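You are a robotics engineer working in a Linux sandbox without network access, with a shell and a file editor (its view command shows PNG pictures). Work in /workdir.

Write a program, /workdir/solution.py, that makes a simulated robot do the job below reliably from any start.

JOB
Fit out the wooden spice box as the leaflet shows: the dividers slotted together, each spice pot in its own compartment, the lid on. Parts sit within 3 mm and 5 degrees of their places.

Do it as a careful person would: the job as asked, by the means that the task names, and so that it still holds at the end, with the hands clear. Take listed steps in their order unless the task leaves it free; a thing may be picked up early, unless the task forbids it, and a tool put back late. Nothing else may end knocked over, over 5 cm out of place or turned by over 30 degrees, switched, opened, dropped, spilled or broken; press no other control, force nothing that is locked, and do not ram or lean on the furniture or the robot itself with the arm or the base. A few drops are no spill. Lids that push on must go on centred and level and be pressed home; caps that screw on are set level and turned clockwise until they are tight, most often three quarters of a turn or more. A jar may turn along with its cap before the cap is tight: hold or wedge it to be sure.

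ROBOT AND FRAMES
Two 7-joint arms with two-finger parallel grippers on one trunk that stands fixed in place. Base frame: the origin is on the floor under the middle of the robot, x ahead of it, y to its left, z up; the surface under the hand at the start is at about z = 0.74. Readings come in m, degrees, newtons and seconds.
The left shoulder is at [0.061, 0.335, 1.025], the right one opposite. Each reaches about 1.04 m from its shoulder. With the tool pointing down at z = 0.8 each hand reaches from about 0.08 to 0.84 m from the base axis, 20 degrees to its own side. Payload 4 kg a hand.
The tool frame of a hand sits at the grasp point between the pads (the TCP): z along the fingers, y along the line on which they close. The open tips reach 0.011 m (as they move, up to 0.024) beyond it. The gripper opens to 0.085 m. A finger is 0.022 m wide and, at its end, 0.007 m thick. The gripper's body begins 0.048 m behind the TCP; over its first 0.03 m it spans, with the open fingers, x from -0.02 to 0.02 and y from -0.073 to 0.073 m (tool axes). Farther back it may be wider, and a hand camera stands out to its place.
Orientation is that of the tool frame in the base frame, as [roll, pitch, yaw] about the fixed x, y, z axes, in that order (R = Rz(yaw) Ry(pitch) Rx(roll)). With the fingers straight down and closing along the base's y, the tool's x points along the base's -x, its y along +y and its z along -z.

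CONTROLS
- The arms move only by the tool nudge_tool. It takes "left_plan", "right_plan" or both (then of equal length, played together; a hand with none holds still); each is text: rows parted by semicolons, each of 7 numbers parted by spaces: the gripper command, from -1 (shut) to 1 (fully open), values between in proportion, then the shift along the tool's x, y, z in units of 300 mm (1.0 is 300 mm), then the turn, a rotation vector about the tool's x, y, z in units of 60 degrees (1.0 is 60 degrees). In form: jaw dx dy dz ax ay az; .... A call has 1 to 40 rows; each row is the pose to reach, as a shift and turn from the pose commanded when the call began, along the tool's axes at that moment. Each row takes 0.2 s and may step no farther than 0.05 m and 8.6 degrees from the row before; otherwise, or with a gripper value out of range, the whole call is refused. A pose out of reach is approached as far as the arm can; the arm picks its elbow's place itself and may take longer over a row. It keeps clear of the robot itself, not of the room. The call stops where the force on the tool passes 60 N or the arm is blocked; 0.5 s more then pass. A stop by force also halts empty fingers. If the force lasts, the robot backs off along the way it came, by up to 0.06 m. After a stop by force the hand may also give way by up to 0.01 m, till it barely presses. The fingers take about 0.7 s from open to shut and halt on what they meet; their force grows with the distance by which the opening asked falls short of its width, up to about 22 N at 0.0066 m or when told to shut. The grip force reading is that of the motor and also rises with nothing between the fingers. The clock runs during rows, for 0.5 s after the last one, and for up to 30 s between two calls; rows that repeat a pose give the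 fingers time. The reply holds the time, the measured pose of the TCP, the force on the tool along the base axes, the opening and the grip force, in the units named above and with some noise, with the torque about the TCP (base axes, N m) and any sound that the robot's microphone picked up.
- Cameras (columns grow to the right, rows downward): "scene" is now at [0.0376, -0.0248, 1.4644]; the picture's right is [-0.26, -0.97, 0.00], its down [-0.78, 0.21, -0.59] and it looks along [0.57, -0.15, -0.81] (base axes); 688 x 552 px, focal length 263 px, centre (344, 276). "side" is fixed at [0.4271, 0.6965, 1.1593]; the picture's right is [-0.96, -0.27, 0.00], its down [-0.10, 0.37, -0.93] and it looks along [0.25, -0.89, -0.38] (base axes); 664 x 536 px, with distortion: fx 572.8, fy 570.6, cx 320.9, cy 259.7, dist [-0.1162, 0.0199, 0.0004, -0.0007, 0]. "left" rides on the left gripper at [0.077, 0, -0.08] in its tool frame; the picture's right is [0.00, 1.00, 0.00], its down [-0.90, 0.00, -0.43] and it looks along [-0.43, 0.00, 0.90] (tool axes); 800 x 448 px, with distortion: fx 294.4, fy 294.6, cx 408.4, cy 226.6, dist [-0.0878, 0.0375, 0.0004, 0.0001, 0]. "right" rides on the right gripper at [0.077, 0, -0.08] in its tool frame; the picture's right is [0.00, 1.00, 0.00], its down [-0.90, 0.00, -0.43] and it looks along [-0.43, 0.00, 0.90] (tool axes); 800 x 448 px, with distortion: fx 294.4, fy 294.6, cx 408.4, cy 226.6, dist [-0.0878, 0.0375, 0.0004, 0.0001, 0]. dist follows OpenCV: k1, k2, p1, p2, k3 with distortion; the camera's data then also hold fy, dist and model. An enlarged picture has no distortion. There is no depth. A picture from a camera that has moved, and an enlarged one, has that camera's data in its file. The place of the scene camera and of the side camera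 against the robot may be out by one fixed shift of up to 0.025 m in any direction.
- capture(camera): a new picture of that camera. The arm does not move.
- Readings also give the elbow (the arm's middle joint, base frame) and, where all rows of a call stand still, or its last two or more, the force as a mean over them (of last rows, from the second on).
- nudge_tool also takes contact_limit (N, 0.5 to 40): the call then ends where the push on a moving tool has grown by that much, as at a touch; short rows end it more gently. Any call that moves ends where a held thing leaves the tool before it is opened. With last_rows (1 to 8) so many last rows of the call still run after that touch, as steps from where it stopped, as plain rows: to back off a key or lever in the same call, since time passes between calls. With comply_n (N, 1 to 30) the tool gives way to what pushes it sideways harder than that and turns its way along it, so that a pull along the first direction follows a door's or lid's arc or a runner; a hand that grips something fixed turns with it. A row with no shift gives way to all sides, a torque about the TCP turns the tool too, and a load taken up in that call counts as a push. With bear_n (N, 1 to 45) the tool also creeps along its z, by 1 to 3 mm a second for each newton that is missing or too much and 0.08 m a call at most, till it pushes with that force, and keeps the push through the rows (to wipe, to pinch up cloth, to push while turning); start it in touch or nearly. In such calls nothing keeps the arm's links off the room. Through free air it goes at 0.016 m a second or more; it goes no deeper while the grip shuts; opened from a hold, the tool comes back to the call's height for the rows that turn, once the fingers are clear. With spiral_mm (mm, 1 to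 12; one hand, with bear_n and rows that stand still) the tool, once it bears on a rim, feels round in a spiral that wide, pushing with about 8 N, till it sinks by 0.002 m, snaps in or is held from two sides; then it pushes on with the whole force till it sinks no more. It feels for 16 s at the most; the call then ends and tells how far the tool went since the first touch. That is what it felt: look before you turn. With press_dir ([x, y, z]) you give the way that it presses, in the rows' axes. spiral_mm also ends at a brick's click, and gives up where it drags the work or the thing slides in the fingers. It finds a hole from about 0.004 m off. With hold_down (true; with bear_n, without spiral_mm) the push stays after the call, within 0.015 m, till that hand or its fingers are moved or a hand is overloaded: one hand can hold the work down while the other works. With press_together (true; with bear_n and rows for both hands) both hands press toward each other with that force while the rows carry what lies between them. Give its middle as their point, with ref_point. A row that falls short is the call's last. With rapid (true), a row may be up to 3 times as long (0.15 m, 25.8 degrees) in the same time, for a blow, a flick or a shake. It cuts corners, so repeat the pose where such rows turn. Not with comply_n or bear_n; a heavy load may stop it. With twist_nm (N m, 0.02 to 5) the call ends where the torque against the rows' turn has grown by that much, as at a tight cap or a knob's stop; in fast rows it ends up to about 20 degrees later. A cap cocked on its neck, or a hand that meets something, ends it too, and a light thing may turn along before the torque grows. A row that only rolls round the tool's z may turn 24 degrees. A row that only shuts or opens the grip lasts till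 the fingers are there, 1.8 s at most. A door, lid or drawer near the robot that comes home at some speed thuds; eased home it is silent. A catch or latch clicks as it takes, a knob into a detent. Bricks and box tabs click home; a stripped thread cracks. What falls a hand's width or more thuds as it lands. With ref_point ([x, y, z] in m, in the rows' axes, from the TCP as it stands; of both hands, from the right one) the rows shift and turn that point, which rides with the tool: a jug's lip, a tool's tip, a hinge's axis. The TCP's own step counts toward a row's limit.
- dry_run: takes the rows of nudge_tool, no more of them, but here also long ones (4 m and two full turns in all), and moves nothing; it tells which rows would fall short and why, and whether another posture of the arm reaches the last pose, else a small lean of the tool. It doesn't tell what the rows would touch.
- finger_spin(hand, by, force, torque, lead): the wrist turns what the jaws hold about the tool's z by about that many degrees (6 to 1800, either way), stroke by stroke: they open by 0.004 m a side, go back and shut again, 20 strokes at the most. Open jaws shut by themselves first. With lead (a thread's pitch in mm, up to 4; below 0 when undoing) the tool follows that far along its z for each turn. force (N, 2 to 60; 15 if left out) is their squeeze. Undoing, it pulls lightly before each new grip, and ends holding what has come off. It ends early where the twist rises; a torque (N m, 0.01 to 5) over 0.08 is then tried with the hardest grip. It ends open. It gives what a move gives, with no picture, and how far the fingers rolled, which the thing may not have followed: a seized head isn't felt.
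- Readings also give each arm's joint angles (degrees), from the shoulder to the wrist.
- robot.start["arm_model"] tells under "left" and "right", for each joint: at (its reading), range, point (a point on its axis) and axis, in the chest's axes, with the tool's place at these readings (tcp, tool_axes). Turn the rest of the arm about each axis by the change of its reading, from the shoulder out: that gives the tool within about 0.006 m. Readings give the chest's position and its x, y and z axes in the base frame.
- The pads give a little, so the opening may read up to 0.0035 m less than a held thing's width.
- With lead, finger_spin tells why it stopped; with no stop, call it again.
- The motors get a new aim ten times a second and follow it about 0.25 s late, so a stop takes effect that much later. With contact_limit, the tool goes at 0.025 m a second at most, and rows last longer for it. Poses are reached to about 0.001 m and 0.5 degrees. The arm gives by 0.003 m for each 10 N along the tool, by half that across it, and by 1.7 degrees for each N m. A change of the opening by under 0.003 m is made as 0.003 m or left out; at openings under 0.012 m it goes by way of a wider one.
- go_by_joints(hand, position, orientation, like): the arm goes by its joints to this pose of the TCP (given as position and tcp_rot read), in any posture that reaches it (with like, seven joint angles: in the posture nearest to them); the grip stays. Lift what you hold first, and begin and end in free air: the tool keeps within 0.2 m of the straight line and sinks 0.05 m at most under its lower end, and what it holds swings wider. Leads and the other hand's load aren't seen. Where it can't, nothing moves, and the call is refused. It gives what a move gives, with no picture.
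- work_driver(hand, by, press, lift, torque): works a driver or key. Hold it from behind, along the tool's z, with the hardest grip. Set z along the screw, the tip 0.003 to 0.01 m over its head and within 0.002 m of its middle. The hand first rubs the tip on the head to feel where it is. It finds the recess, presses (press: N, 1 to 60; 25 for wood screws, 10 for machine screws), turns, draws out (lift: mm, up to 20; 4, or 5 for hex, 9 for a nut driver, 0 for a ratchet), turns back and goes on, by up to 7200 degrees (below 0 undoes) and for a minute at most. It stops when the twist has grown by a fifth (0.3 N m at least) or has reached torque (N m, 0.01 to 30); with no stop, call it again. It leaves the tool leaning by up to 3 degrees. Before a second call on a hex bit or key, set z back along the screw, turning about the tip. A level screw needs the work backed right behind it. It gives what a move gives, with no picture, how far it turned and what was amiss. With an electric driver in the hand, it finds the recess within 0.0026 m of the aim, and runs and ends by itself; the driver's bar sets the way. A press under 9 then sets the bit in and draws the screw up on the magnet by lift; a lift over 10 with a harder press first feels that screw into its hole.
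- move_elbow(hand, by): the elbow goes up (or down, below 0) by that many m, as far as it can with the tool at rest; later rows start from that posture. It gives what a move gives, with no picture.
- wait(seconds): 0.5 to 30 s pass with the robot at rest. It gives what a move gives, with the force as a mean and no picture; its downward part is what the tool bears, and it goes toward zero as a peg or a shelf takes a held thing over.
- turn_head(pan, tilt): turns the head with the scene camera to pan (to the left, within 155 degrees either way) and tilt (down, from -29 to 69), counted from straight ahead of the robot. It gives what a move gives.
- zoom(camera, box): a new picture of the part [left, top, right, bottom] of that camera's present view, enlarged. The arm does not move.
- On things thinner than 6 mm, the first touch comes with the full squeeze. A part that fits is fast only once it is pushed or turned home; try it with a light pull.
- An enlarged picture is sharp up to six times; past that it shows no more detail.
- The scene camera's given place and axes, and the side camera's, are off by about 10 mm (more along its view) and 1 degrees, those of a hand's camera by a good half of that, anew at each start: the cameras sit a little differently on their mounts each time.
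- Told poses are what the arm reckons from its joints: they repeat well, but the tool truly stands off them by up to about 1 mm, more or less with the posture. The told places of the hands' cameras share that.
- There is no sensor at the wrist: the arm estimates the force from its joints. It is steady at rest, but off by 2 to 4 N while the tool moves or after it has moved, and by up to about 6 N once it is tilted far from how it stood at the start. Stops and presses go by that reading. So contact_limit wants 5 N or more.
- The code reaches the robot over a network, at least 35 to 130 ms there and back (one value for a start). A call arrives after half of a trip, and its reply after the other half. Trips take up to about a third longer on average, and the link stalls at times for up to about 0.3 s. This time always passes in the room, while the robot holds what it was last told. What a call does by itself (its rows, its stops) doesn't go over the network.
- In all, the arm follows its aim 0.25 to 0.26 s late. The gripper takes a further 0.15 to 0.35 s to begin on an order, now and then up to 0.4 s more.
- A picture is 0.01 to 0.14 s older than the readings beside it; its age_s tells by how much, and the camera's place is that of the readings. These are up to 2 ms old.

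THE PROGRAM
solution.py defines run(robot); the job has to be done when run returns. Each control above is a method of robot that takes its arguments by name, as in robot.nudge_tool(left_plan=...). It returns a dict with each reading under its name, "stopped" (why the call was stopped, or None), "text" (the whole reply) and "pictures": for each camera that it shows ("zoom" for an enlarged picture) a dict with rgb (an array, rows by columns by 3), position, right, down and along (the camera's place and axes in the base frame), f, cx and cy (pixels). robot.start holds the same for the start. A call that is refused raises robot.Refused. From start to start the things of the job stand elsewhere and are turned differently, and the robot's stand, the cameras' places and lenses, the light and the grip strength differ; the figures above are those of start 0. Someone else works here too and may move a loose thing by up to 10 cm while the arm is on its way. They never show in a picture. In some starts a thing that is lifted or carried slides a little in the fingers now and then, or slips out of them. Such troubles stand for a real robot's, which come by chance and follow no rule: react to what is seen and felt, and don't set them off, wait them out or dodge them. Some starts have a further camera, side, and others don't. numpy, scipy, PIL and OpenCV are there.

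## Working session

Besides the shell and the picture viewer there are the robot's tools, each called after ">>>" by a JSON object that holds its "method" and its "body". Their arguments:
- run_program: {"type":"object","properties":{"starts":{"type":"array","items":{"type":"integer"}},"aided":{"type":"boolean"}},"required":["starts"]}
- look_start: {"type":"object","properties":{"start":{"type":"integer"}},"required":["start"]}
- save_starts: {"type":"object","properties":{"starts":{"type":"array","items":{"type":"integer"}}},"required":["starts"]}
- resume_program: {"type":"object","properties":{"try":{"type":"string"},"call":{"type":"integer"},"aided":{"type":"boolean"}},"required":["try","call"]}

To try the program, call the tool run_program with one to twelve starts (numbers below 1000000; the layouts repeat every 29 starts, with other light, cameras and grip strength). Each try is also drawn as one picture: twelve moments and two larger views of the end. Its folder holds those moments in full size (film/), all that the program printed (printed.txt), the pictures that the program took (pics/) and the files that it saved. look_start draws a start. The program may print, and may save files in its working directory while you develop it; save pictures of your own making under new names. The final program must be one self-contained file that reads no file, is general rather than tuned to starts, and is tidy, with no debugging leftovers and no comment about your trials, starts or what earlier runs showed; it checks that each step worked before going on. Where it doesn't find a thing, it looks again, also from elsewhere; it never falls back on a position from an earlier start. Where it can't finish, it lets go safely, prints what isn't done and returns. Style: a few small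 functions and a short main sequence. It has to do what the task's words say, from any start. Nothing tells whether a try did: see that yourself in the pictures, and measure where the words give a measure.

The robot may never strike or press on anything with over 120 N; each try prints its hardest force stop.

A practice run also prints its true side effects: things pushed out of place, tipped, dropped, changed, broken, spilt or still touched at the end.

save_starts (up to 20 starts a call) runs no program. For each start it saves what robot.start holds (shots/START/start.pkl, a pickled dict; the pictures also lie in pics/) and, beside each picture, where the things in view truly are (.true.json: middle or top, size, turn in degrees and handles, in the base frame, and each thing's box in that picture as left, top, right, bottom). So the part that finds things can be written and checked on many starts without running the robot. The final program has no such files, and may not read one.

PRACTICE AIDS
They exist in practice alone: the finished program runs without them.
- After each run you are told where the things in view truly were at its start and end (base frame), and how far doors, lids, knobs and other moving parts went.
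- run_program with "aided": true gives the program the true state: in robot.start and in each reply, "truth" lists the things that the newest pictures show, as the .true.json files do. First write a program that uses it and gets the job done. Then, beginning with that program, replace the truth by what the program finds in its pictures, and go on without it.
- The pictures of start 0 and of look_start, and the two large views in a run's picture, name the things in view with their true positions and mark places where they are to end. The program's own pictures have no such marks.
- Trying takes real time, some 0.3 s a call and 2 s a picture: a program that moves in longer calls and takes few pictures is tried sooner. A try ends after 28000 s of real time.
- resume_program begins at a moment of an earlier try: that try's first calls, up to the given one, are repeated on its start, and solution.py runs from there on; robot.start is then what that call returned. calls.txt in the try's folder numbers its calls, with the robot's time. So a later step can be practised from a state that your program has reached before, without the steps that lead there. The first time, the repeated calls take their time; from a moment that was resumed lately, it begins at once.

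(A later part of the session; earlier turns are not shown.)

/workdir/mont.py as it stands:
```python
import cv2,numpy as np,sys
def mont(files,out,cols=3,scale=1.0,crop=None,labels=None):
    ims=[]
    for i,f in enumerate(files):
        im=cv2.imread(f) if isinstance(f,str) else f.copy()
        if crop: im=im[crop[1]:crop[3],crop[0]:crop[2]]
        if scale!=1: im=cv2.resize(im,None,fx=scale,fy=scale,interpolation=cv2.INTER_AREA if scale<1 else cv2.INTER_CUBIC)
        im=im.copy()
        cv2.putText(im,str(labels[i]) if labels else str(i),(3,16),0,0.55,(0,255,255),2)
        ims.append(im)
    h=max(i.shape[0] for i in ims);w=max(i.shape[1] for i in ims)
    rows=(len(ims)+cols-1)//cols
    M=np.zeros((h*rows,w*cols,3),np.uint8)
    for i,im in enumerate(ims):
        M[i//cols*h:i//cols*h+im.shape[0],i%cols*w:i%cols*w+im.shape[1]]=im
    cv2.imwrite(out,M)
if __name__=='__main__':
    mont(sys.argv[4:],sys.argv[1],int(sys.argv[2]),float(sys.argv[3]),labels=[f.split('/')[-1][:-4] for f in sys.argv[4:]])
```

```bash
cd /workdir && ls && cat p1_vision.py
```

```text
aided1.py
aided2.py
an1.py
an2.py
an3.py
base.py
cal0.npy
cal0.py
col.pkl
exp1.py
geo.py
kin.py
lg.py
mont.py
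p1_vision.py
p2_things.py
pics
runs
shots
solution.py
start0
summ.py
t_cal.py
t_col.py
t_common.py
t_div.py
t_glob.py
t_lid.py
t_pot0.py
t_pot1.py
trims.pkl
v
"""Fits out the spice box as its leaflet shows: dividers, pots, lid."""
from collections import namedtuple

import cv2
import numpy as np
from numpy.linalg import inv, norm
from scipy.ndimage import gaussian_filter1d
from scipy.optimize import linear_sum_assignment
from scipy.spatial.transform import Rotation

UP = np.array([0.0, 0.0, 1.0])


# ---------------------------------------------------------------- poses (4 x 4, metres and degrees)

def matrix(axes, position):
    out = np.eye(4)
    out[:3, :3], out[:3, 3] = axes, position
    return out


def pose(x=0.0, y=0.0, z=0.0, yaw=0.0):
    return matrix(Rotation.from_euler("z", yaw, degrees=True).as_matrix(), [x, y, z])


def from_twist(twist):
    return matrix(Rotation.from_rotvec(twist[3:]).as_matrix(), twist[:3])


def to_twist(place):
    return np.r_[place[:3, 3], Rotation.from_matrix(place[:3, :3]).as_rotvec()]


def carry(place, points):
    return points @ place[:3, :3].T + place[:3, 3]


def yaw_of(place):
    return np.degrees(np.arctan2(place[1, 0], place[0, 0]))


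def tilt_of(place):
    return np.degrees(np.arccos(min(place[2, 2], 1.0)))


def apart(a, b):
    """Distance between two places, seen from above."""
    return norm(a[:2, 3] - b[:2, 3])


def wrap(angle, period):
    return (angle + period / 2) % period - period / 2


# ---------------------------------------------------------------- outlines: rows of point, outward normal, by-hue flag

def line(x, y, z, nx, ny, by_hue=0):
    return np.column_stack(np.broadcast_arrays(x, y, z, nx, ny, 0, by_hue)).astype(float)


def moved(outline, place):
    return np.column_stack([carry(place, outline[:, :3]), outline[:, 3:6] @ place[:3, :3].T, outline[:, 6]])


def square(half, z=0.0):
    side = line(half, np.linspace(0.005 - half, half - 0.005, 60), z, 1, 0)
    return np.vstack([moved(side, pose(yaw=yaw)) for yaw in (0, 90, 180, 270)])


def circle(radius, z=0.0):
    angle = np.linspace(0, 2 * np.pi, 72, endpoint=False)
    return line(radius * np.cos(angle), radius * np.sin(angle), z, np.cos(angle), np.sin(angle))


def strip(half_length, half_width, chamfer):
    half = np.vstack([line(np.linspace(-0.094, 0.094, 60), half_width, 0, 0, 1),
                      line(half_length, np.linspace(-0.0015, 0.0015, 15), -chamfer, 1, 0, by_hue=1)])
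    return np.vstack([half, moved(half, pose(yaw=180))])


# ---------------------------------------------------------------- seeing

def camera_pose(picture):
    axes = np.column_stack([picture["right"], picture["down"], picture["along"]])
    return matrix(Rotation.from_matrix(axes).as_matrix(), picture["position"])


class View:
    """A hand camera's picture that tells the colour of any point of the room."""

    def __init__(self, picture, camera, tool, width):
        self.rgb = cv2.GaussianBlur(picture["rgb"].astype(np.float32), (0, 0), 0.6)
        self.camera, self.tool, self.width = camera, tool, width
        self.focal = np.array([picture["f"], picture.get("fy", picture["f"])])
        self.centre = np.array([picture["cx"], picture["cy"]]) - 0.5
        self.lens = picture.get("dist", [0] * 5)

    def pixels(self, points):
        local = carry(inv(self.camera), points)
        x, y = np.moveaxis(np.clip(local[..., :2] / np.maximum(local[..., 2:], 1e-3), -3, 3), -1, 0)
        k1, k2, p1, p2, k3 = self.lens
        r = x * x + y * y
        gain = 1 + r * (k1 + r * (k2 + r * k3))
        return self.centre + self.focal * np.stack([x * gain + 2 * p1 * x * y + p2 * (r + 2 * x * x),
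                                                    y * gain + 2 * p2 * x * y + p1 * (r + 2 * y * y)], -1)

    def behind_fingers(self, points):
        eye = carry(inv(self.tool), self.camera[:3, 3])
        ray = carry(inv(self.tool), points) - eye
        hit = eye + ray * (0.015 - eye[0]) / np.minimum(ray[..., :1], -1e-6)
        y, z = np.abs(hit[..., 1]) - self.width / 2, hit[..., 2]
        outer = np.interp(z, [-0.055, -0.018, -0.012, 0.02], [0.058, 0.036, 0.019, 0.012])
        return (z < 0.02) & (y < outer) & ((y > -0.17 * self.width - 0.001) | (z < -0.045))

    def colours(self, points):
        """RGB at a grid (rows x columns x 3) of points; NaN where they are out of sight."""
        out = cv2.remap(self.rgb, self.pixels(points).astype(np.float32), None, cv2.INTER_LINEAR,
                        borderValue=(np.nan,) * 3)
        out[self.behind_fingers(points)] = np.nan
        return out


def search(view, shape, around, reach, yaws, cell, count=1):
    """The places within reach of `around`, at its height, where a shape's outline fits best, with their scores."""
    size = int(norm(shape.outline[:, :2], axis=1).max() / cell) + 2
    span = cell * np.arange(-int(reach / cell) - size, int(reach / cell) + size + 1)
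    xs, ys = around[0, 3] + span, around[1, 3] + span
    plan = view.colours(np.stack(np.broadcast_arrays(xs[:, None], ys, around[2, 3]), -1))
    plan = np.log(plan + 25 if shape.tint is None else np.maximum(plan @ shape.tint, 0) + 25)
    slope = np.nan_to_num(cv2.Sobel(plan, -1, 0, 1) + 1j * cv2.Sobel(plan, -1, 1, 0))
    if shape.tint is None:
        power, field = 2, (slope ** 2).sum(2) / ((np.abs(slope) ** 2).sum(2) + 0.1)
    else:
        power, field = 1, shape.outward * slope / np.sqrt(np.abs(slope) ** 2 + 0.3)
    scores = []
    for yaw in yaws:
        turned = moved(shape.outline, pose(yaw=yaw))
        kernel = np.zeros((2 * size + 1,) * 2, complex)
        np.add.at(kernel, tuple(np.rint(turned[:, :2] / cell).astype(int).T + size),
                  (turned[:, 3] + 1j * turned[:, 4]) ** power / len(turned))
        scores.append(sum(cv2.filter2D(part(field), -1, part(kernel).copy())
                          for part in (np.real, np.imag))[size:-size, size:-size])
    best, turn, found = np.max(scores, 0), np.argmax(scores, 0), []
    for _ in range(count):
        i, j = np.unravel_index(best.argmax(), best.shape)
        found.append((pose(xs[i + size], ys[j + size], around[2, 3], yaws[turn[i, j]]), best[i, j]))
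        cv2.circle(best, (int(j), int(i)), int(0.048 / cell), -1, -1)
    return found


def edges(view, outline, reach):
    """For the outline's points in sight: the normal of the sight plane through the edge seen near each,
    how far that plane lies from the point, and a weight that is zero where there is no edge."""
    points, normals = outline[:, :3], outline[:, 3:6]
    eye = view.camera[:3, 3]
    step = 0.5 * np.median((points - eye) @ view.camera[:3, 2]) / view.focal[0]
    n = max(int(reach / step), 3) + 4
    profile = view.colours(points[:, None] + step * np.arange(-n, n + 1)[:, None] * normals[:, None])
    seen = np.isfinite(profile).all((1, 2))
    points, normals, by_hue, profile = points[seen], normals[seen], outline[seen, 6], profile[seen]
    slope = gaussian_filter1d(profile, 1.2, axis=1, order=1)
    inside = profile[:, :1] / (norm(profile[:, :1], axis=2, keepdims=True) + 1)
    slope -= 0.75 * by_hue[:, None, None] * (slope * inside).sum(2, keepdims=True) * inside
    strength = norm(slope, axis=2)
    k = strength[:, 3:-3].argmax(1) + 3
    before, peak, after = (strength[np.arange(len(k)), k + d] for d in (-1, 0, 1))
    offset = step * (k - n + np.clip(0.5 * (before - after) / np.minimum(before - 2 * peak + after, -1e-6), -1, 1))
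    planes = np.cross(points + offset[:, None] * normals - eye, np.cross(UP, normals))
    planes /= norm(planes, axis=1, keepdims=True)
    found = (peak > 1.2) & (peak >= np.maximum(before, after))
    return points, planes, offset * (planes * normals).sum(1), found * (0.0003 / step) ** 2


def levers(points, planes, frame):
    """How a small twist of a frame moves points that ride with it toward the planes."""
    local = planes @ frame[:3, :3]
    return np.hstack([local, np.cross(carry(inv(frame), points), local)])


def fit(views, outline, place, slack, reaches=(0.003, 0.0015, 0.001), mount_slack=np.zeros(6)):
    """Moves a place, by about its slack (a twist), till the outline lies on the edges in the views.
    With mount_slack the cameras' common error is found too. Returns the place, the share of the
    outline in sight that fits, and that error."""
    scale, first, state = np.r_[slack, mount_slack], [view.camera for view in views], np.zeros(12)
    for reach in reaches:
        now, rows = place @ from_twist(scale[:6] * state[:6]), []
        for view, camera in zip(views, first):
            view.camera = camera @ from_twist(scale[6:] * state[6:])
            points, planes, gaps, trust = edges(view, moved(outline, now), reach)
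            rows.append(np.column_stack([levers(points, planes, now), -levers(points, planes, view.camera),
                                         gaps, trust]))
        rows = np.vstack(rows)
        gains, gaps, trust = rows[:, :12] * scale, rows[:, 12], rows[:, 13]
        change = np.zeros(12)
        for spread in np.geomspace(reach, max(reach / 6, 0.0002), 8):
            weights = trust / (spread ** 2 + (gaps - gains @ change) ** 2)
            change = np.linalg.solve(gains.T * weights @ gains + np.eye(12), gains.T * weights @ gaps - state)
        state += change
    share = ((trust > 0) & (np.abs(gaps - gains @ change) < 0.0006)).sum() / max(len(rows), len(outline) / 5)
    return place @ from_twist(scale[:6] * state[:6]), share, from_twist(scale[6:] * state[6:])
```

```bash
cd /workdir && cat p2_things.py && cat t_common.py && cat lg.py
```

```text
# ---------------------------------------------------------------- the things of the job

# tint: the mix of R, G, B in which the edges show (None: any change of colour); outward: +1 if it rises outward.
Shape = namedtuple("Shape", "outline tint outward period")
DARK_WOOD, LIGHT_WOOD = np.float32([0, 0.4, 0.6]), np.float32([1, 0, -1])
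BOX = Shape(square(0.108), DARK_WOOD, 1, 90)
LID_RIM = Shape(square(0.108), DARK_WOOD, 1, 90)
LID_FRAME = Shape(np.vstack([square(0.108), square(0.090) * [1, 1, 1, -1, -1, 1, 1]]), DARK_WOOD, 1, 90)
STRIP = Shape(strip(0.0995, 0.003, 0.0037), LIGHT_WOOD, -1, 180)
RINGS = Shape(np.vstack([circle(0.0237), circle(0.0259)]), None, 0, 5)
RACK_PITCH = 0.034
RACK = Shape(np.vstack([moved(STRIP.outline, pose(y=RACK_PITCH * (k - 1.5))) for k in range(4)]), LIGHT_WOOD, -1, 180)

# A part's origin is the middle of its outline. rest: its height as laid out; hang: how far the part reaches below it;
# grip: the height of the fingers' lowest corner over it; grip_period: the hand may take it every so many degrees.
Part = namedtuple("Part", "shape rest hang grip grip_period opening width")
TABLE, RIM, PITCH = 0.740, 0.808, 0.066
DIVIDER = Part(STRIP, 0.789, 0.038, -0.023, 180, 0.022, 0.006)
POT = Part(RINGS, 0.7767, 0.0367, 0.0015, 5, 0.032, 0.013)
LID = Part(LID_RIM, 0.7547, 0.0147, 0.002, 5, 0.042, 0.022)

# Places in the box, from the middle of its rim, in the leaflet's order. Pots go with the colour of their spice.
LOWER_PLACES = [pose(x, 0, -0.021, -90) for x in (PITCH / 2, -PITCH / 2)]
UPPER_PLACES = [pose(0, y, -0.021, 0) for y in (-PITCH / 2, PITCH / 2)]
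SPICES = {"turmeric": (0.96, 0.71, 0.06), "chilli": (0.60, 0.20, 0.12), "coriander": (0.81, 0.69, 0.45),
          "cardamom": (0.42, 0.54, 0.24), "salt": (0.97, 0.98, 0.98), "mustard": (0.24, 0.22, 0.19),
          "cumin": (0.46, 0.34, 0.23), "rock salt": (1.00, 0.67, 0.72), "mace": (0.82, 0.40, 0.13)}
POT_PLACES = {name: pose(PITCH * (1 - k // 3), PITCH * (1 - k % 3), -0.0223) for k, name in enumerate(SPICES)}
LID_PLACE = pose(z=0.0087)

FLAT = np.array([0.005, 0.005, 0, 0, 0, 0.03])
LEVEL = np.array([0.005, 0.005, 0.003, 0, 0, 0.03])
FREE = np.array([0.005, 0.005, 0.003, 0.03, 0.03, 0.03])


class Trouble(Exception):
    """A step did not work."""


def measure(views, shape, guess, reach=0.012, slack=FLAT):
    """The place of a thing that stands level near a guessed place, or None if the views don't show it there."""
    round_ = shape is RINGS
    yaws = yaw_of(guess) + (np.zeros(1) if round_ else np.arange(-5, 5.1, 1.0))
    (place, score), = search(views[0], shape, guess, reach, yaws, 0.0005 if round_ else 0.001)
    place, share, _ = fit(views, shape.outline, place, slack * [1, 1, 1, 1, 1, not round_],
                          (0.001, 0.001) if round_ else (0.003, 0.0015, 0.001))
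    return place if score > 0.25 and share > 0.6 else None


def slot_mark(view, place):
    """How plainly a divider's top edge is broken where its slots lie."""
    along = np.arange(-0.012, 0.0121, 0.001)
    points = np.stack(np.broadcast_arrays(np.array([[-PITCH / 2], [PITCH / 2]]) + along, 0, 0), -1)
    tone = np.log(view.colours(carry(place, points)) + 10)
    ramp = np.linspace(tone[:, :3].mean(1), tone[:, -3:].mean(1), len(along), axis=1)
    return np.nan_to_num(norm(tone - ramp, axis=2).mean(1)).max()


def spice_misfits(view, place):
    """How unlike each spice the top of a pot looks, taken against the white of the table."""
    def mean_of(points, low, high):
        colours = view.colours(points).reshape(-1, 3)
        colours = colours[np.isfinite(colours[:, 0])]
        return colours[np.argsort(colours.min(1))][int(low * len(colours)):int(high * len(colours)) + 1].mean(0)

    def tone(colour):
        r, g, b = np.log(np.asarray(colour) + 0.1).T
        return np.stack([r - g, 0.7 * (g - b), 0.2 * (r + g + b)], -1)

    top = mean_of(carry(place, np.stack([circle(r)[:, :3] for r in (0.011, 0.014, 0.017, 0.02)])), 0.1, 0.5)
    white = mean_of(carry(place, np.stack([circle(r)[:, :3] for r in np.arange(0.04, 0.2, 0.02)])), 0.6, 0.9)
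    return norm(tone(top / white) - tone(list(SPICES.values())), axis=1)
import pickle,glob,time,json
exec(open('p1_vision.py').read()+open('p2_things.py').read())
from lg import loadlog
np.set_printoptions(suppress=True,linewidth=200)
def tool_of(rep,side): return matrix(Rotation.from_euler('xyz',rep[side+'_tcp_rot'],degrees=True).as_matrix(),rep[side+'_position'])
def mkview(e,trim=np.eye(4)):
    return View(e['pic'],camera_pose(e['pic'])@trim,tool_of(e['rep'],e['side']),e['rep'][e['side']+'_width'])
def true(e,name,near=None):
    c=[t for t in e['truth'] if t['name']==name]
    if near is not None and c: return min(c,key=lambda t:norm(np.array(t['centre'][:2])-near[:2]))
    return c[0] if c else None
def draw(v,outl,im=None,col=(255,0,255),k=1):
    if im is None: im=cv2.resize(np.clip(v.rgb,0,255).astype(np.uint8),None,fx=k,fy=k,interpolation=cv2.INTER_CUBIC)
    for p,h in zip(v.pixels(outl[:,:3]),v.behind_fingers(outl[:,:3])):
        if not h and np.abs(p).max()<5000: cv2.circle(im,tuple(np.rint((p+.5)*k-.5).astype(int).tolist()),0 if k<2 else 1,col,-1)
    return im
import pickle,cv2,numpy as np
from mont import mont
def loadlog(d):
    L=pickle.load(open(f'{d}/log.pkl','rb'))
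    for e in L:
        if 'pic' in e and e['pic']['rgb'].ndim<3: e['pic']['rgb']=cv2.imdecode(e['pic']['rgb'],1)
    return L
def show(L,idx,out='v/a.png',cols=2,scale=1):
    mont([L[i]['pic']['rgb'][...,::-1] for i in idx],out,cols,scale,labels=[f"{i} {L[i]['tag']}" for i in idx])
```

```bash
cd /workdir && cat aided2.py
```

```text
import time, pickle
import numpy as np, cv2
from scipy.spatial.transform import Rotation as Rot

def frame(heading, lean):
    h, t = np.radians(heading), np.radians(lean)
    x = np.array([np.cos(t)*np.cos(h), np.cos(t)*np.sin(h), np.sin(t)])
    z = np.array([np.sin(t)*np.cos(h), np.sin(t)*np.sin(h), -np.cos(t)])
    return np.column_stack([x, np.cross(z, x), z])

class Arm:
    def __init__(s, robot, side):
        s.r, s.side = robot, side
        s.jaw = 1.0
        s.take(robot.start)
        s.cp,s.cR=s.p,s.R
    def take(s, rep):
        s.rep = rep
        s.p = np.array(rep[s.side+'_position'])
        s.R = Rot.from_euler('xyz', rep[s.side+'_tcp_rot'], degrees=True).as_matrix()
        s.q = np.array(rep[s.side+'_joint angles'])
        s.w = rep[s.side+'_width']
        return rep
    def heading(s):
        y = s.cR[:,1]
        return np.degrees(np.arctan2(y[0], -y[1]))
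    def lean(s):
        return np.degrees(np.arcsin(s.cR[2,0]))
    def rows(s, poses, **kw):
        out=[]
        for p,R,j in poses:
            d = s.cR.T@(p-s.cp)/0.3
            a = Rot.from_matrix(s.cR.T@R).as_rotvec(degrees=True)/60
            out.append(' '.join(f'{v:.5f}' for v in [j,*d,*a]))
        t=time.time(); c0=s.cp
        rep = s.take(s.r.nudge_tool(**{s.side+'_plan':'; '.join(out)}, **kw))
        s.cp,s.cR=poses[-1][:2]
        if rep['stopped']:
            u=poses[-1][0]-c0; n=np.linalg.norm(u)
            if 'on the row' in rep['stopped'] and n>1e-4: s.cp=c0+u*((s.p-c0)@u)/n**2
            else: s.cp,s.cR=s.p,s.R
        LOG.append(dict(tag='move',side=s.side,cp=s.cp,cR=s.cR,n=len(out),rep={k:v for k,v in rep.items() if k!='pictures'}))
        print(s.side, 'rows',len(out),'real %.1f'%(time.time()-t), 't',rep['time'], s.p, 'h %.1f l %.1f'%(s.heading(), s.lean()), s.q, 'w',s.w, 'F',rep[s.side+'_wrist_force'], rep['stopped'], list(rep.get('pictures',{})))
        return rep
    def go(s, p, h=None, l=None, jaw=None, turn=None, step=0.04, **kw):
        p=np.array(p,float)
        if jaw is not None: s.jaw=jaw
        h0,l0,p0=s.heading(),s.lean(),s.cp.copy()
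        if h is None: h=h0
        if l is None: l=l0
        dh=(h-h0+180)%360-180
        sign = -1 if s.side=='left' else 1
        dh=min([dh,dh+360,dh-360],key=lambda d: max(abs(s.q[6]+sign*d),150)*10+abs(d)*0.1)
        n=int(max(np.linalg.norm(p-p0)/step, np.hypot(dh,l-l0)/7.5,0))+1
        P=[(p0+(p-p0)*k/n, frame(h0+dh*k/n,l0+(l-l0)*k/n), s.jaw) for k in range(1,n+1)]
        m=40 if abs(dh)<150 else min(40,n//2+1)
        for i in range(0,n,m):
            rep=s.rows(P[i:i+m],**kw)
            if rep['stopped']: break
        return rep

PLAN=[['coriander','chilli','turmeric'],['mustard','salt','cardamom'],['mace','rock salt','cumin']]
SH={'left':np.array([.061,.335,1.025]),'right':np.array([.061,-.335,1.025])}
def dist(side,p,h,l): return np.linalg.norm(p-0.3095*frame(h,l)[:,2]-SH[side])
def unit(h): return np.array([np.cos(np.radians(h)),np.sin(np.radians(h)),0])
UP=np.array([0,0,1.])
LOG=[]
def tcp(tip,h,l): return np.array(tip)-0.0235*frame(h,l)[:,2]
def jaw(w): return w/0.0425-1
def run(robot):
    try: job(robot)
    finally: pickle.dump(LOG,open('log.pkl','wb'))
def job(robot):
    T={t['name']:t for t in robot.start['truth']}
    L,R=Arm(robot,'left'),Arm(robot,'right')
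    def shot(A,tag,box=None):
        r=robot.zoom(camera=A.side,box=box) if box else robot.capture(camera=A.side)
        pic=list(r['pictures'].values())[0]
        LOG.append(dict(tag=tag,side=A.side,pic={k:(cv2.imencode('.png',v)[1] if k=='rgb' else v) for k,v in pic.items()},rep={k:v for k,v in A.rep.items() if k not in('pictures','truth')},truth=r['truth']))
        return r['truth']
    def settle(A,p,h,l):
        A.go(p,h,l)
        A.take(robot.wait(seconds=0.5))
        print('  settle',((A.p-p)*1000).round(1),Rot.from_matrix(A.R@A.cR.T).as_rotvec(degrees=True).round(2))
    def grip(A,j):
        A.jaw=j; A.rows([(A.cp,A.cR,j)]*2)
    def near(tr,name,p):
        c=[t for t in tr if t['name']==name]
        return min(c,key=lambda t:np.linalg.norm(np.array(t['centre'])-p)) if c else None
    def show(tr,name,p):
        t=near(tr,name,p); print('   TRUE',name,t and (t['centre'],t['yaw'],t['tilt'],t['foot_top_z']))
    B=np.array(T['spice box']['centre']); by=(T['spice box']['yaw']+45)%90-45
    R.go([0.55,-0.3,1.1],0,25); shot(R,'survey')
    R.go([0.42,-0.42,1.05],0,20)
    L.go([0.42,0.42,1.05],0,20)
    pic=robot.start['pictures']['scene']; q=np.array([0.9,-0.08,0.85])-pic['position']; u,v=[pic[c]+pic['f']*(q@pic[a])/(q@pic['along']) for c,a in(('cx','right'),('cy','down'))]
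    robot.zoom(camera='scene',box=[int(u-100),int(v-80),int(u+100),int(v+80)])
    L.go([0.6,0.15,1.1],0,25); shot(L,'survey')
    for h,l,z in [(0,25,0.93),(-45,25,0.9),(-90,30,0.93)]:
        settle(L,tcp([B[0],B[1],z],h,l)-0.02*unit(h),h,l); shot(L,'cal')
    D=[t for t in robot.start['truth'] if t['name']=='slotted divider']
    D.sort(key=lambda t:(t['tilt']>90,-t['centre'][0]))
    for i,d in enumerate(D):
        c=np.array(d['centre']); h=(d['yaw']+180)%180-180
        H=by-90 if i<2 else by
        off=(unit(by)*(0.033 if i==0 else -0.033)) if i<2 else unit(by-90)*(0.033 if i==2 else -0.033)
        l=25
        while dist('left',tcp([*(B+off)[:2],0.85],H,l),H,l)>0.715: l+=1
        L.go(tcp([c[0],c[1],0.88],h,l),h,l,jaw=jaw(0.026))
        d=near(shot(L,'div_over'),'slotted divider',c); c=np.array(d['centre'])
        tip=np.array([c[0],c[1],0.771])+0.005*unit(h)
        settle(L,tcp(tip+UP*0.04,h,l),h,l); shot(L,'div_near')
        settle(L,tcp(tip,h,l),h,l)
        grip(L,-1); show(shot(L,'div_grip'),'slotted divider',c)
        L.go(tcp(tip+UP*0.085,h,l),h,l,step=0.02)
        tip=B+off+0.005*unit(H)
        L.go(tcp([*tip[:2],0.856],H,l),H,l)
        tr=shot(L,'div_hover'); show(tr,'slotted divider',L.p); shot(L,'div_hoverz',[300,0,520,240])
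        if L.w<0.002: print('LOST'); robot.zoom(camera='scene',box=[180,150,480,390]); continue
        b=near(tr,'spice box',B); B=np.array(b['centre']); tip=B+off+0.005*unit(H)
        settle(L,tcp([*tip[:2],0.835],H,l),H,l)
        show(shot(L,'div_low'),'slotted divider',L.p)
        rep=L.go(tcp([*tip[:2],0.760],H,l),H,l,step=0.005,contact_limit=8)
        print('  tip z',(L.p+0.0235*L.R[:,2])[2], rep['text'][-200:])
        show(shot(L,'div_in'),'slotted divider',L.p)
        grip(L,jaw(0.02))
        L.go(L.cp+UP*0.09)
        tr=shot(L,'div_done'); show(tr,'slotted divider',B+off); show(tr,'spice box',B)
    L.go([0.42,0.42,1.05],0,20)
    for h,l,z in [(0,25,0.93),(45,25,0.9),(90,35,0.93)]:
        settle(R,tcp([B[0],B[1],z],h,l)-0.02*unit(h),h,l); shot(R,'cal')
    for r,row in enumerate(PLAN):
        for k,name in enumerate(row):
            name+=' pot'
            c=np.array(T[name]['centre']); goal=B+unit(by)*0.066*(1-r)+unit(by+90)*0.066*(k-1)
            rad=lambda p: np.degrees(np.arctan2(p[1]+.335,p[0]-.061))
            h,H,l=rad(c),rad(goal),20
            while max(dist('right',tcp([*c[:2],0.87],h,l),h,l),dist('right',tcp([*goal[:2],0.87],H,l),H,l))>0.715: l+=1
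            if dist('right',tcp([*c[:2],0.79],h,l),h,l)<0.3: h-=90
            R.go(tcp([c[0],c[1],0.87],h,l),h,l,jaw=jaw(0.032))
            d=near(shot(R,'pot_over'),name,c)
            if d: c=np.array(d['centre'])
            dz=0.011*np.sin(np.radians(l))+0.002
            settle(R,tcp([c[0],c[1],0.81],h,l)+0.004*unit(h),h,l)
            R.go(tcp([c[0],c[1],0.776+dz],h,l)+0.004*unit(h),h,l,step=0.01)
            grip(R,-1); show(shot(R,'pot_grip'),name,c)
            R.go(tcp([c[0],c[1],0.865],h,l)+0.004*unit(h),h,l,step=0.02)
            settle(R,tcp([*goal[:2],0.865],H,l)+0.004*unit(H),H,l)
            tr=shot(R,'pot_hover'); show(tr,name,c); shot(R,'pot_hoverz',[280,150,540,380])
            if R.w<0.003: print('LOST'); robot.zoom(camera='scene',box=[220,150,520,390]); continue
            R.go(tcp([*goal[:2],0.835],H,l)+0.004*unit(H),H,l,step=0.015)
            rep=R.go(tcp([*goal[:2],0.776+dz],H,l)+0.004*unit(H),H,l,step=0.005,contact_limit=6)
            print('  tip z',(R.p+0.0235*R.R[:,2])[2]-dz)
            grip(R,jaw(0.026))
            R.go(R.cp+UP*0.08)
            show(shot(R,'pot_done'),name,c); print('   goal',goal.round(4))
    R.go([0.42,-0.42,1.05],0,20)
    t=T['glazed lid']; c=np.array(t['centre']); ly=(t['yaw']+45)%90-45
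    rad=lambda p: np.degrees(np.arctan2(p[1]-.335,p[0]-.061))
    h=rad(c); H=h+by-ly; H+=90*round((rad(B)-H)/90); l=20
    while max(dist('left',tcp([*c[:2],0.87],h,l),h,l),dist('left',tcp([*B[:2],0.87],H,l),H,l))>0.715: l+=1
    L.go(tcp([c[0],c[1],0.89],h,l),h,l,jaw=jaw(0.04))
    d=near(shot(L,'lid_over'),'glazed lid',c); c=np.array(d['centre'])
    settle(L,tcp([c[0],c[1],0.80],h,l)+0.003*unit(h),h,l); shot(L,'lid_near')
    L.go(tcp([c[0],c[1],0.763],h,l)+0.003*unit(h),h,l,step=0.01)
    grip(L,-1); show(shot(L,'lid_grip'),'glazed lid',c)
    L.go(tcp([c[0],c[1],0.86],h,l)+0.003*unit(h),h,l,step=0.02)
    settle(L,tcp([B[0],B[1],0.86],H,l)+0.003*unit(H),H,l)
    show(shot(L,'lid_hover'),'glazed lid',c)
    L.go(tcp([B[0],B[1],0.84],H,l)+0.003*unit(H),H,l); shot(L,'lid_low')
    L.go(tcp([B[0],B[1],0.815],H,l)+0.003*unit(H),H,l,step=0.005,contact_limit=12)
    print('  tip z',(L.p+0.0235*L.R[:,2])[2])
    grip(L,jaw(0.04)); L.go(L.cp+UP*0.08)
    show(shot(L,'lid_done'),'glazed lid',c)
    L.go([0.42,0.42,1.05],0,20)
    robot.zoom(camera='scene',box=[240,160,400,300])
```

```bash
cd /workdir && cat exp1.py && cat t_cal.py && cat t_div.py && cat t_glob.py && cat t_lid.py && cat t_pot1.py && cat mont.py
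```

```text
import pickle, numpy as np
from scipy.spatial.transform import Rotation as Rot
def frame(heading, lean):
    h, t = np.radians(heading), np.radians(lean)
    x = np.array([np.cos(t)*np.cos(h), np.cos(t)*np.sin(h), np.sin(t)])
    z = np.array([np.sin(t)*np.cos(h), np.sin(t)*np.sin(h), -np.cos(t)])
    return np.column_stack([x, np.cross(z, x), z])
LOG=[]
class Arm:
    def __init__(s,r,side): s.r,s.side=r,side; s.take(r.start,'start')
    def take(s,rep,tag):
        s.p=np.array(rep[s.side+'_position']); s.R=Rot.from_euler('xyz',rep[s.side+'_tcp_rot'],degrees=True).as_matrix()
        LOG.append(dict(tag=tag,side=s.side,rep={k:v for k,v in rep.items() if k not in('pictures','truth')})); return rep
    def go(s,p,R,tag='go',step=0.04,rep=2,**kw):
        d=s.R.T@(p-s.p); a=Rot.from_matrix(s.R.T@R).as_rotvec(degrees=True)
        n=int(max(np.linalg.norm(d)/step,np.linalg.norm(a)/7.5))+1
        rows=[' '.join(f'{v:.5f}' for v in [-0.3,*(d*min(k/n,1)/.3),*(a*min(k/n,1)/60)]) for k in range(1,n+1+rep)]
        s.take(s.r.nudge_tool(**{s.side+'_plan':';'.join(rows)},**kw),tag); LOG[-1].update(p=p,R=R)
    def tip(s,t,h,l,**k):
        R=frame(h,l); s.go(np.array(t)-0.0235*R[:,2],R,**k)
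def run(robot):
    try: job(robot)
    finally: pickle.dump(LOG,open('log.pkl','wb'))
def job(robot):
    L,R=Arm(robot,'left'),Arm(robot,'right')
    eul=lambda h,l:Rot.from_matrix(frame(h,l)).as_euler('xyz',degrees=True).tolist()
    for A,p,like in((L,[0.45,0.35,1.05],[0,0,0,110,0,50,0]),(R,[0.45,-0.25,1.05],[0,0,0,110,0,50,0])):
        try: A.take(robot.go_by_joints(hand=A.side,position=p,orientation=eul(0,25),like=like),'joints'); print(A.side,A.p,LOG[-1]['rep'][A.side+'_joint angles'],LOG[-1]['rep']['time'])
        except robot.Refused as e: print('refused',e); return
    for t in([0.5,-0.4,0.87],[0.7,-0.42,0.87],[0.85,-0.38,0.89],[0.55,-0.15,0.88],[0.35,-0.3,0.87]):
        for h in(0,-20,-40,-60,-85):
            l=33
            W=np.array(t)-0.333*frame(h,l)[:,2]; d=np.linalg.norm(W-[.061,-.335,1.025])
            if 0.3<d<0.715: R.tip(t,h,l,tag='sw')
    R.tip([0.7,-0.4,0.9],0,30,tag='sw')
    R.take(robot.move_elbow(hand='right',by=0.1),'elbow')
    R.tip([0.7,-0.4,0.89],0,30,tag='after'); R.tip([0.7,-0.4,0.86],0,30,tag='after'); R.tip([0.7,-0.4,0.9],0,30,tag='after',step=0.005)
    R.tip([0.45,-0.28,1.05],0,25)
    rng=np.random.default_rng(0)
    for h in(-90,0)*3:
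        t=np.array([0.62,0,0.89])+rng.uniform(-.05,.05,3)*[1,1,0]
        L.tip(t+[0,0,.02],h,30,tag='far')
        for k in range(4): L.tip(t,h,30,tag='fine',rep=1)
        L.go(L.p-[0,0,0.004],L.R,tag='d4',step=0.002,rep=0,contact_limit=8)
        L.go(L.p-[0,0,0.004],L.R,tag='d4',step=0.002,rep=0,contact_limit=8)
        L.go(L.p-[0,0,0.015],L.R,tag='d15',step=0.004,rep=0,contact_limit=8)
from t_common import *
BOX=square(0.108);TR={}
for d in sorted(glob.glob('runs/007*')):
    L=loadlog(d)
    for side in('left','right'):
        E=[e for e in L if e['tag']=='cal' and e['side']==side]
        t=true(E[0],'spice box');B=pose(*t['centre'][:2],.808,wrap(t['yaw'],90))
        V=[mkview(e) for e in E];t0=time.time()
        P,sh,trim=fit(V,BOX,B,FLAT,(0.012,0.008,0.005,0.003,0.002,0.001,0.001),np.r_[[.002]*3,[.001]*3])
        tw=to_twist(trim);TR[d,side]=trim
        each=[fit([mkview(e,trim)],BOX,P,FLAT)[0] for e in E]
        print(d[-7:],side,'err',((P-B)[:2,3]*1000).round(1),'%.1f'%(yaw_of(P)-yaw_of(B)),'share %.2f'%sh,(tw[:3]*1000).round(1),np.degrees(tw[3:]).round(2),[round(apart(p,P)*1000,2) for p in each],'%.2fs'%(time.time()-t0))
pickle.dump(TR,open('trims.pkl','wb'))
v=mkview(E[0],trim);g=np.stack(np.meshgrid(np.arange(800.),np.arange(448.)),-1)
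from mont import mont
ims=[]
for tag in('survey','div_low','pot_over','lid_hover'):
    e=[e for e in L if e['tag']==tag][0];v=mkview(e,TR[d,e['side']])
    K=np.array([[v.focal[0],0,v.centre[0]],[0,v.focal[1],v.centre[1]],[0,0,1]])
    n=cv2.undistortPoints(g.reshape(-1,1,2),K,np.array(v.lens)).reshape(448,800,2)
    m=v.behind_fingers(carry(v.camera,np.dstack([n,np.ones((448,800))])))
    im=e['pic']['rgb'].copy();im[m,0]+=80;ims.append(im[200:,:,::-1])
mont(ims,'v/a.png',2,0.8)
from t_common import *
np.set_printoptions(suppress=True,linewidth=200)
TR=pickle.load(open('trims.pkl','rb'));DIV=strip(.0995,.003,.003)
for d in sorted(glob.glob('runs/007*')):
    L=loadlog(d);T=TR[d,'left'];out=''
    for e in L:
        if not e['tag'].startswith('div') or e['tag'] in('div_hoverz','div_done'): continue
        v=mkview(e,T)
        if e['tag']=='div_over':
            t=true(e,'slotted divider',v.tool[:3,3]+.0235*v.tool[:3,2]);h=yaw_of(v.tool)
            G=pose(*t['centre'][:2],.789,h)
            (P,sc),=search(v,DIV,G@pose(.004,-.005),0.012,h+np.arange(-4,4.1,1))
            P,sh,_=fit([v],DIV,P,[.005,.005,.002,0,0,.03])
            out+='\n sc%.2f sh%.2f '%(sc,sh)+str((to_twist(inv(G)@P)*[1e3,1e3,1e3,0,0,57.3])[[0,1,2,5]].round(1))
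        elif e['tag'] in('div_near','div_grip'):
            Q,sh,_=fit([v],DIV,P,[.005,.005,0,0,0,.03]);out+=' |%.1f '%sh+str((to_twist(inv(P)@Q)*[1e3,1e3,1e3,0,0,57.3])[[0,1]].round(1))
            hold=inv(v.camera)@Q
        else:
            P=v.camera@hold;Q,sh,_=fit([v],DIV,P,[.005,.001,0,0,0,.003]);out+=' %s %.1f '%(e['tag'][4],sh)+str((to_twist(inv(P)@Q)*[1e3,1e3,1e3,0,0,57.3])[[0,1]].round(2))
    print(d,out)
from t_common import *
TR=pickle.load(open('trims.pkl','rb'))
for d in sorted(glob.glob('runs/007*')):
    L=loadlog(d);out=d[-7:]
    E=[e for e in L if e['tag']=='survey'];e=E[1]
    for name,O,z,cell,yaws,T in(('spice box',BOX,.808,.005,np.arange(-45,45,3),np.eye(4)),('glazed lid',LID_FRAME,.7547,.003,np.arange(-45,45,2),TR[d,'left']),('divider rest',RACK,.789,.002,np.arange(-180,0,2),TR[d,'left'])):
        t0=time.time();F=search(mkview(e,T),O,pose(.62,.1,z),.35,yaws,cell,6);t=true(e,name);G=pose(*t['centre'])
        out+=' | %s e%.0f %.2f/%.2f'%(name[:5],apart(F[0][0],G)*1000,F[0][1],max([s for p,s in F if apart(p,G)>.06]+[0]))
    e=[e for e in L if e['tag']=='div_over'][0];v=mkview(e,TR[d,'left']);t=true(e,'divider rest');G=pose(*t['centre'][:2],.789,t['yaw'])
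    (P,s),=search(v,RACK,G,.05,t['yaw']+np.arange(-6,6.1),.001)
    out+=' | %.1f %.2f '%(apart(P,G)*1000,s)+str(np.round([slot_mark(v,P@pose(y=RACK_PITCH*(k-1.5))) for k in range(4)],2))
    print(out)
from t_common import *
np.set_printoptions(suppress=True,linewidth=200)
TR=pickle.load(open('trims.pkl','rb'))
from mont import mont
for d in sorted(glob.glob('runs/007*')):
    L=loadlog(d);T=TR[d,'left'];out=d[-7:]
    for half,sg in((.108,1),(.092,-1)):
      for e in L:
        if e['tag'] in('lid_over','lid_near','lid_grip'):
            v=mkview(e,T);t=true(e,'glazed lid');G=pose(*t['centre'][:2],.754,t['yaw'])
            P,sh,_=fit([v],square(half),G,[.005,.005,.003,0,0,.03],(.004,.003,.002,.001))
            out+=' %.2f z%.1f'%(sh,(P[2,3]-.74)*1000)
      out+=' |'
    print(out,((P-G)[:2,3]*1000).round(1))
L=loadlog('runs/007_start15');e=[e for e in L if e['tag']=='div_near'][0]
S=pickle.load(open('shots/2/start.pkl','rb'))
mont([cv2.resize(e['pic']['rgb'][:300,:260,::-1],None,fx=3,fy=3,interpolation=cv2.INTER_CUBIC),cv2.imread(sorted(glob.glob('runs/007_start15/pics/*zoom.png'))[-1])],'v/a.png',2,0.9)
from t_common import *
np.set_printoptions(suppress=True,linewidth=200)
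TR=pickle.load(open('trims.pkl','rb'))
rows=[];prof=[];r=np.arange(.018,.032,.00025);a=np.linspace(0,2*np.pi,60,endpoint=False);COL={}
def disc(v,P,rs):
    g=np.stack([np.outer(rs,np.cos(a)),np.outer(rs,np.sin(a)),np.zeros((len(rs),60))],-1);return v.colours(carry(P,g))
for d in sorted(glob.glob('runs/007*')):
    L=loadlog(d)
    for e in [e for e in L if e['tag'] in('cal','pot_over','pot_grip','survey') and e['side']=='right']:
        v=mkview(e,TR[d,'right'])
        g=np.arange(-.3,.3,.01);W=v.colours(np.stack(np.broadcast_arrays(.6+g[:,None],-.2+g,.74),-1)).reshape(-1,3);W=W[np.isfinite(W[:,0])]
        for t in e['truth']:
            if t['name'].endswith('pot') and abs(t['centre'][2]-.765)<.002 and t['tilt']==0:
                G=pose(*t['centre'][:2],.776);off=(G-v.camera)[:2,3]/(v.camera[2,3]-.776)
                if norm(off)>1: continue
                (P,s),=search(v,np.vstack([circle(.0255),circle(.0235)]),G,.008,cell=.0005)
                if s<.5: continue
                Q,sh,_=fit([v],circle(.0235),P,FLAT*[1,1,0,0,0,0],(.001,.001))
                if e['tag'] in('cal','pot_over'): rows.append([*off,*(P-G)[:2,3]*1000,*(Q-G)[:2,3]*1000])
                if norm(off)<.3 and e['tag'] in('pot_over','pot_grip'): prof.append(np.nanmean(norm(np.gradient(disc(v,Q,r),axis=0),axis=2),1))
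                if e['tag']!='pot_grip':
                    c=disc(v,Q,np.array([.011,.014,.017,.02])).reshape(-1,3);w=disc(v,Q,np.array([.035,.045,.055,.065,.075])).reshape(-1,3)
                    COL.setdefault(t['name'],[]).append((d,e['tag'],c,w,W))
rows=np.array(rows)
for j in(2,4):
    k=(rows[:,:2]*rows[:,j:j+2]).sum()/(rows[:,:2]**2).sum();print(len(rows),'dz',k,np.std(rows[:,j:j+2]-k*rows[:,:2],0))
print(dict(zip((r*1000).round(2).tolist(),np.nanmean(prof,0).round(1).tolist())))
pickle.dump(COL,open('col.pkl','wb'))
import cv2,numpy as np,sys
def mont(files,out,cols=3,scale=1.0,crop=None,labels=None):
    ims=[]
    for i,f in enumerate(files):
        im=cv2.imread(f) if isinstance(f,str) else f.copy()
        if crop: im=im[crop[1]:crop[3],crop[0]:crop[2]]
        if scale!=1: im=cv2.resize(im,None,fx=scale,fy=scale,interpolation=cv2.INTER_AREA if scale<1 else cv2.INTER_CUBIC)
        im=im.copy()
        cv2.putText(im,str(labels[i]) if labels else str(i),(3,16),0,0.55,(0,255,255),2)
        ims.append(im)
    h=max(i.shape[0] for i in ims);w=max(i.shape[1] for i in ims)
    rows=(len(ims)+cols-1)//cols
    M=np.zeros((h*rows,w*cols,3),np.uint8)
    for i,im in enumerate(ims):
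        M[i//cols*h:i//cols*h+im.shape[0],i%cols*w:i%cols*w+im.shape[1]]=im
    cv2.imwrite(out,M)
if __name__=='__main__':
    mont(sys.argv[4:],sys.argv[1],int(sys.argv[2]),float(sys.argv[3]),labels=[f.split('/')[-1][:-4] for f in sys.argv[4:]])
```

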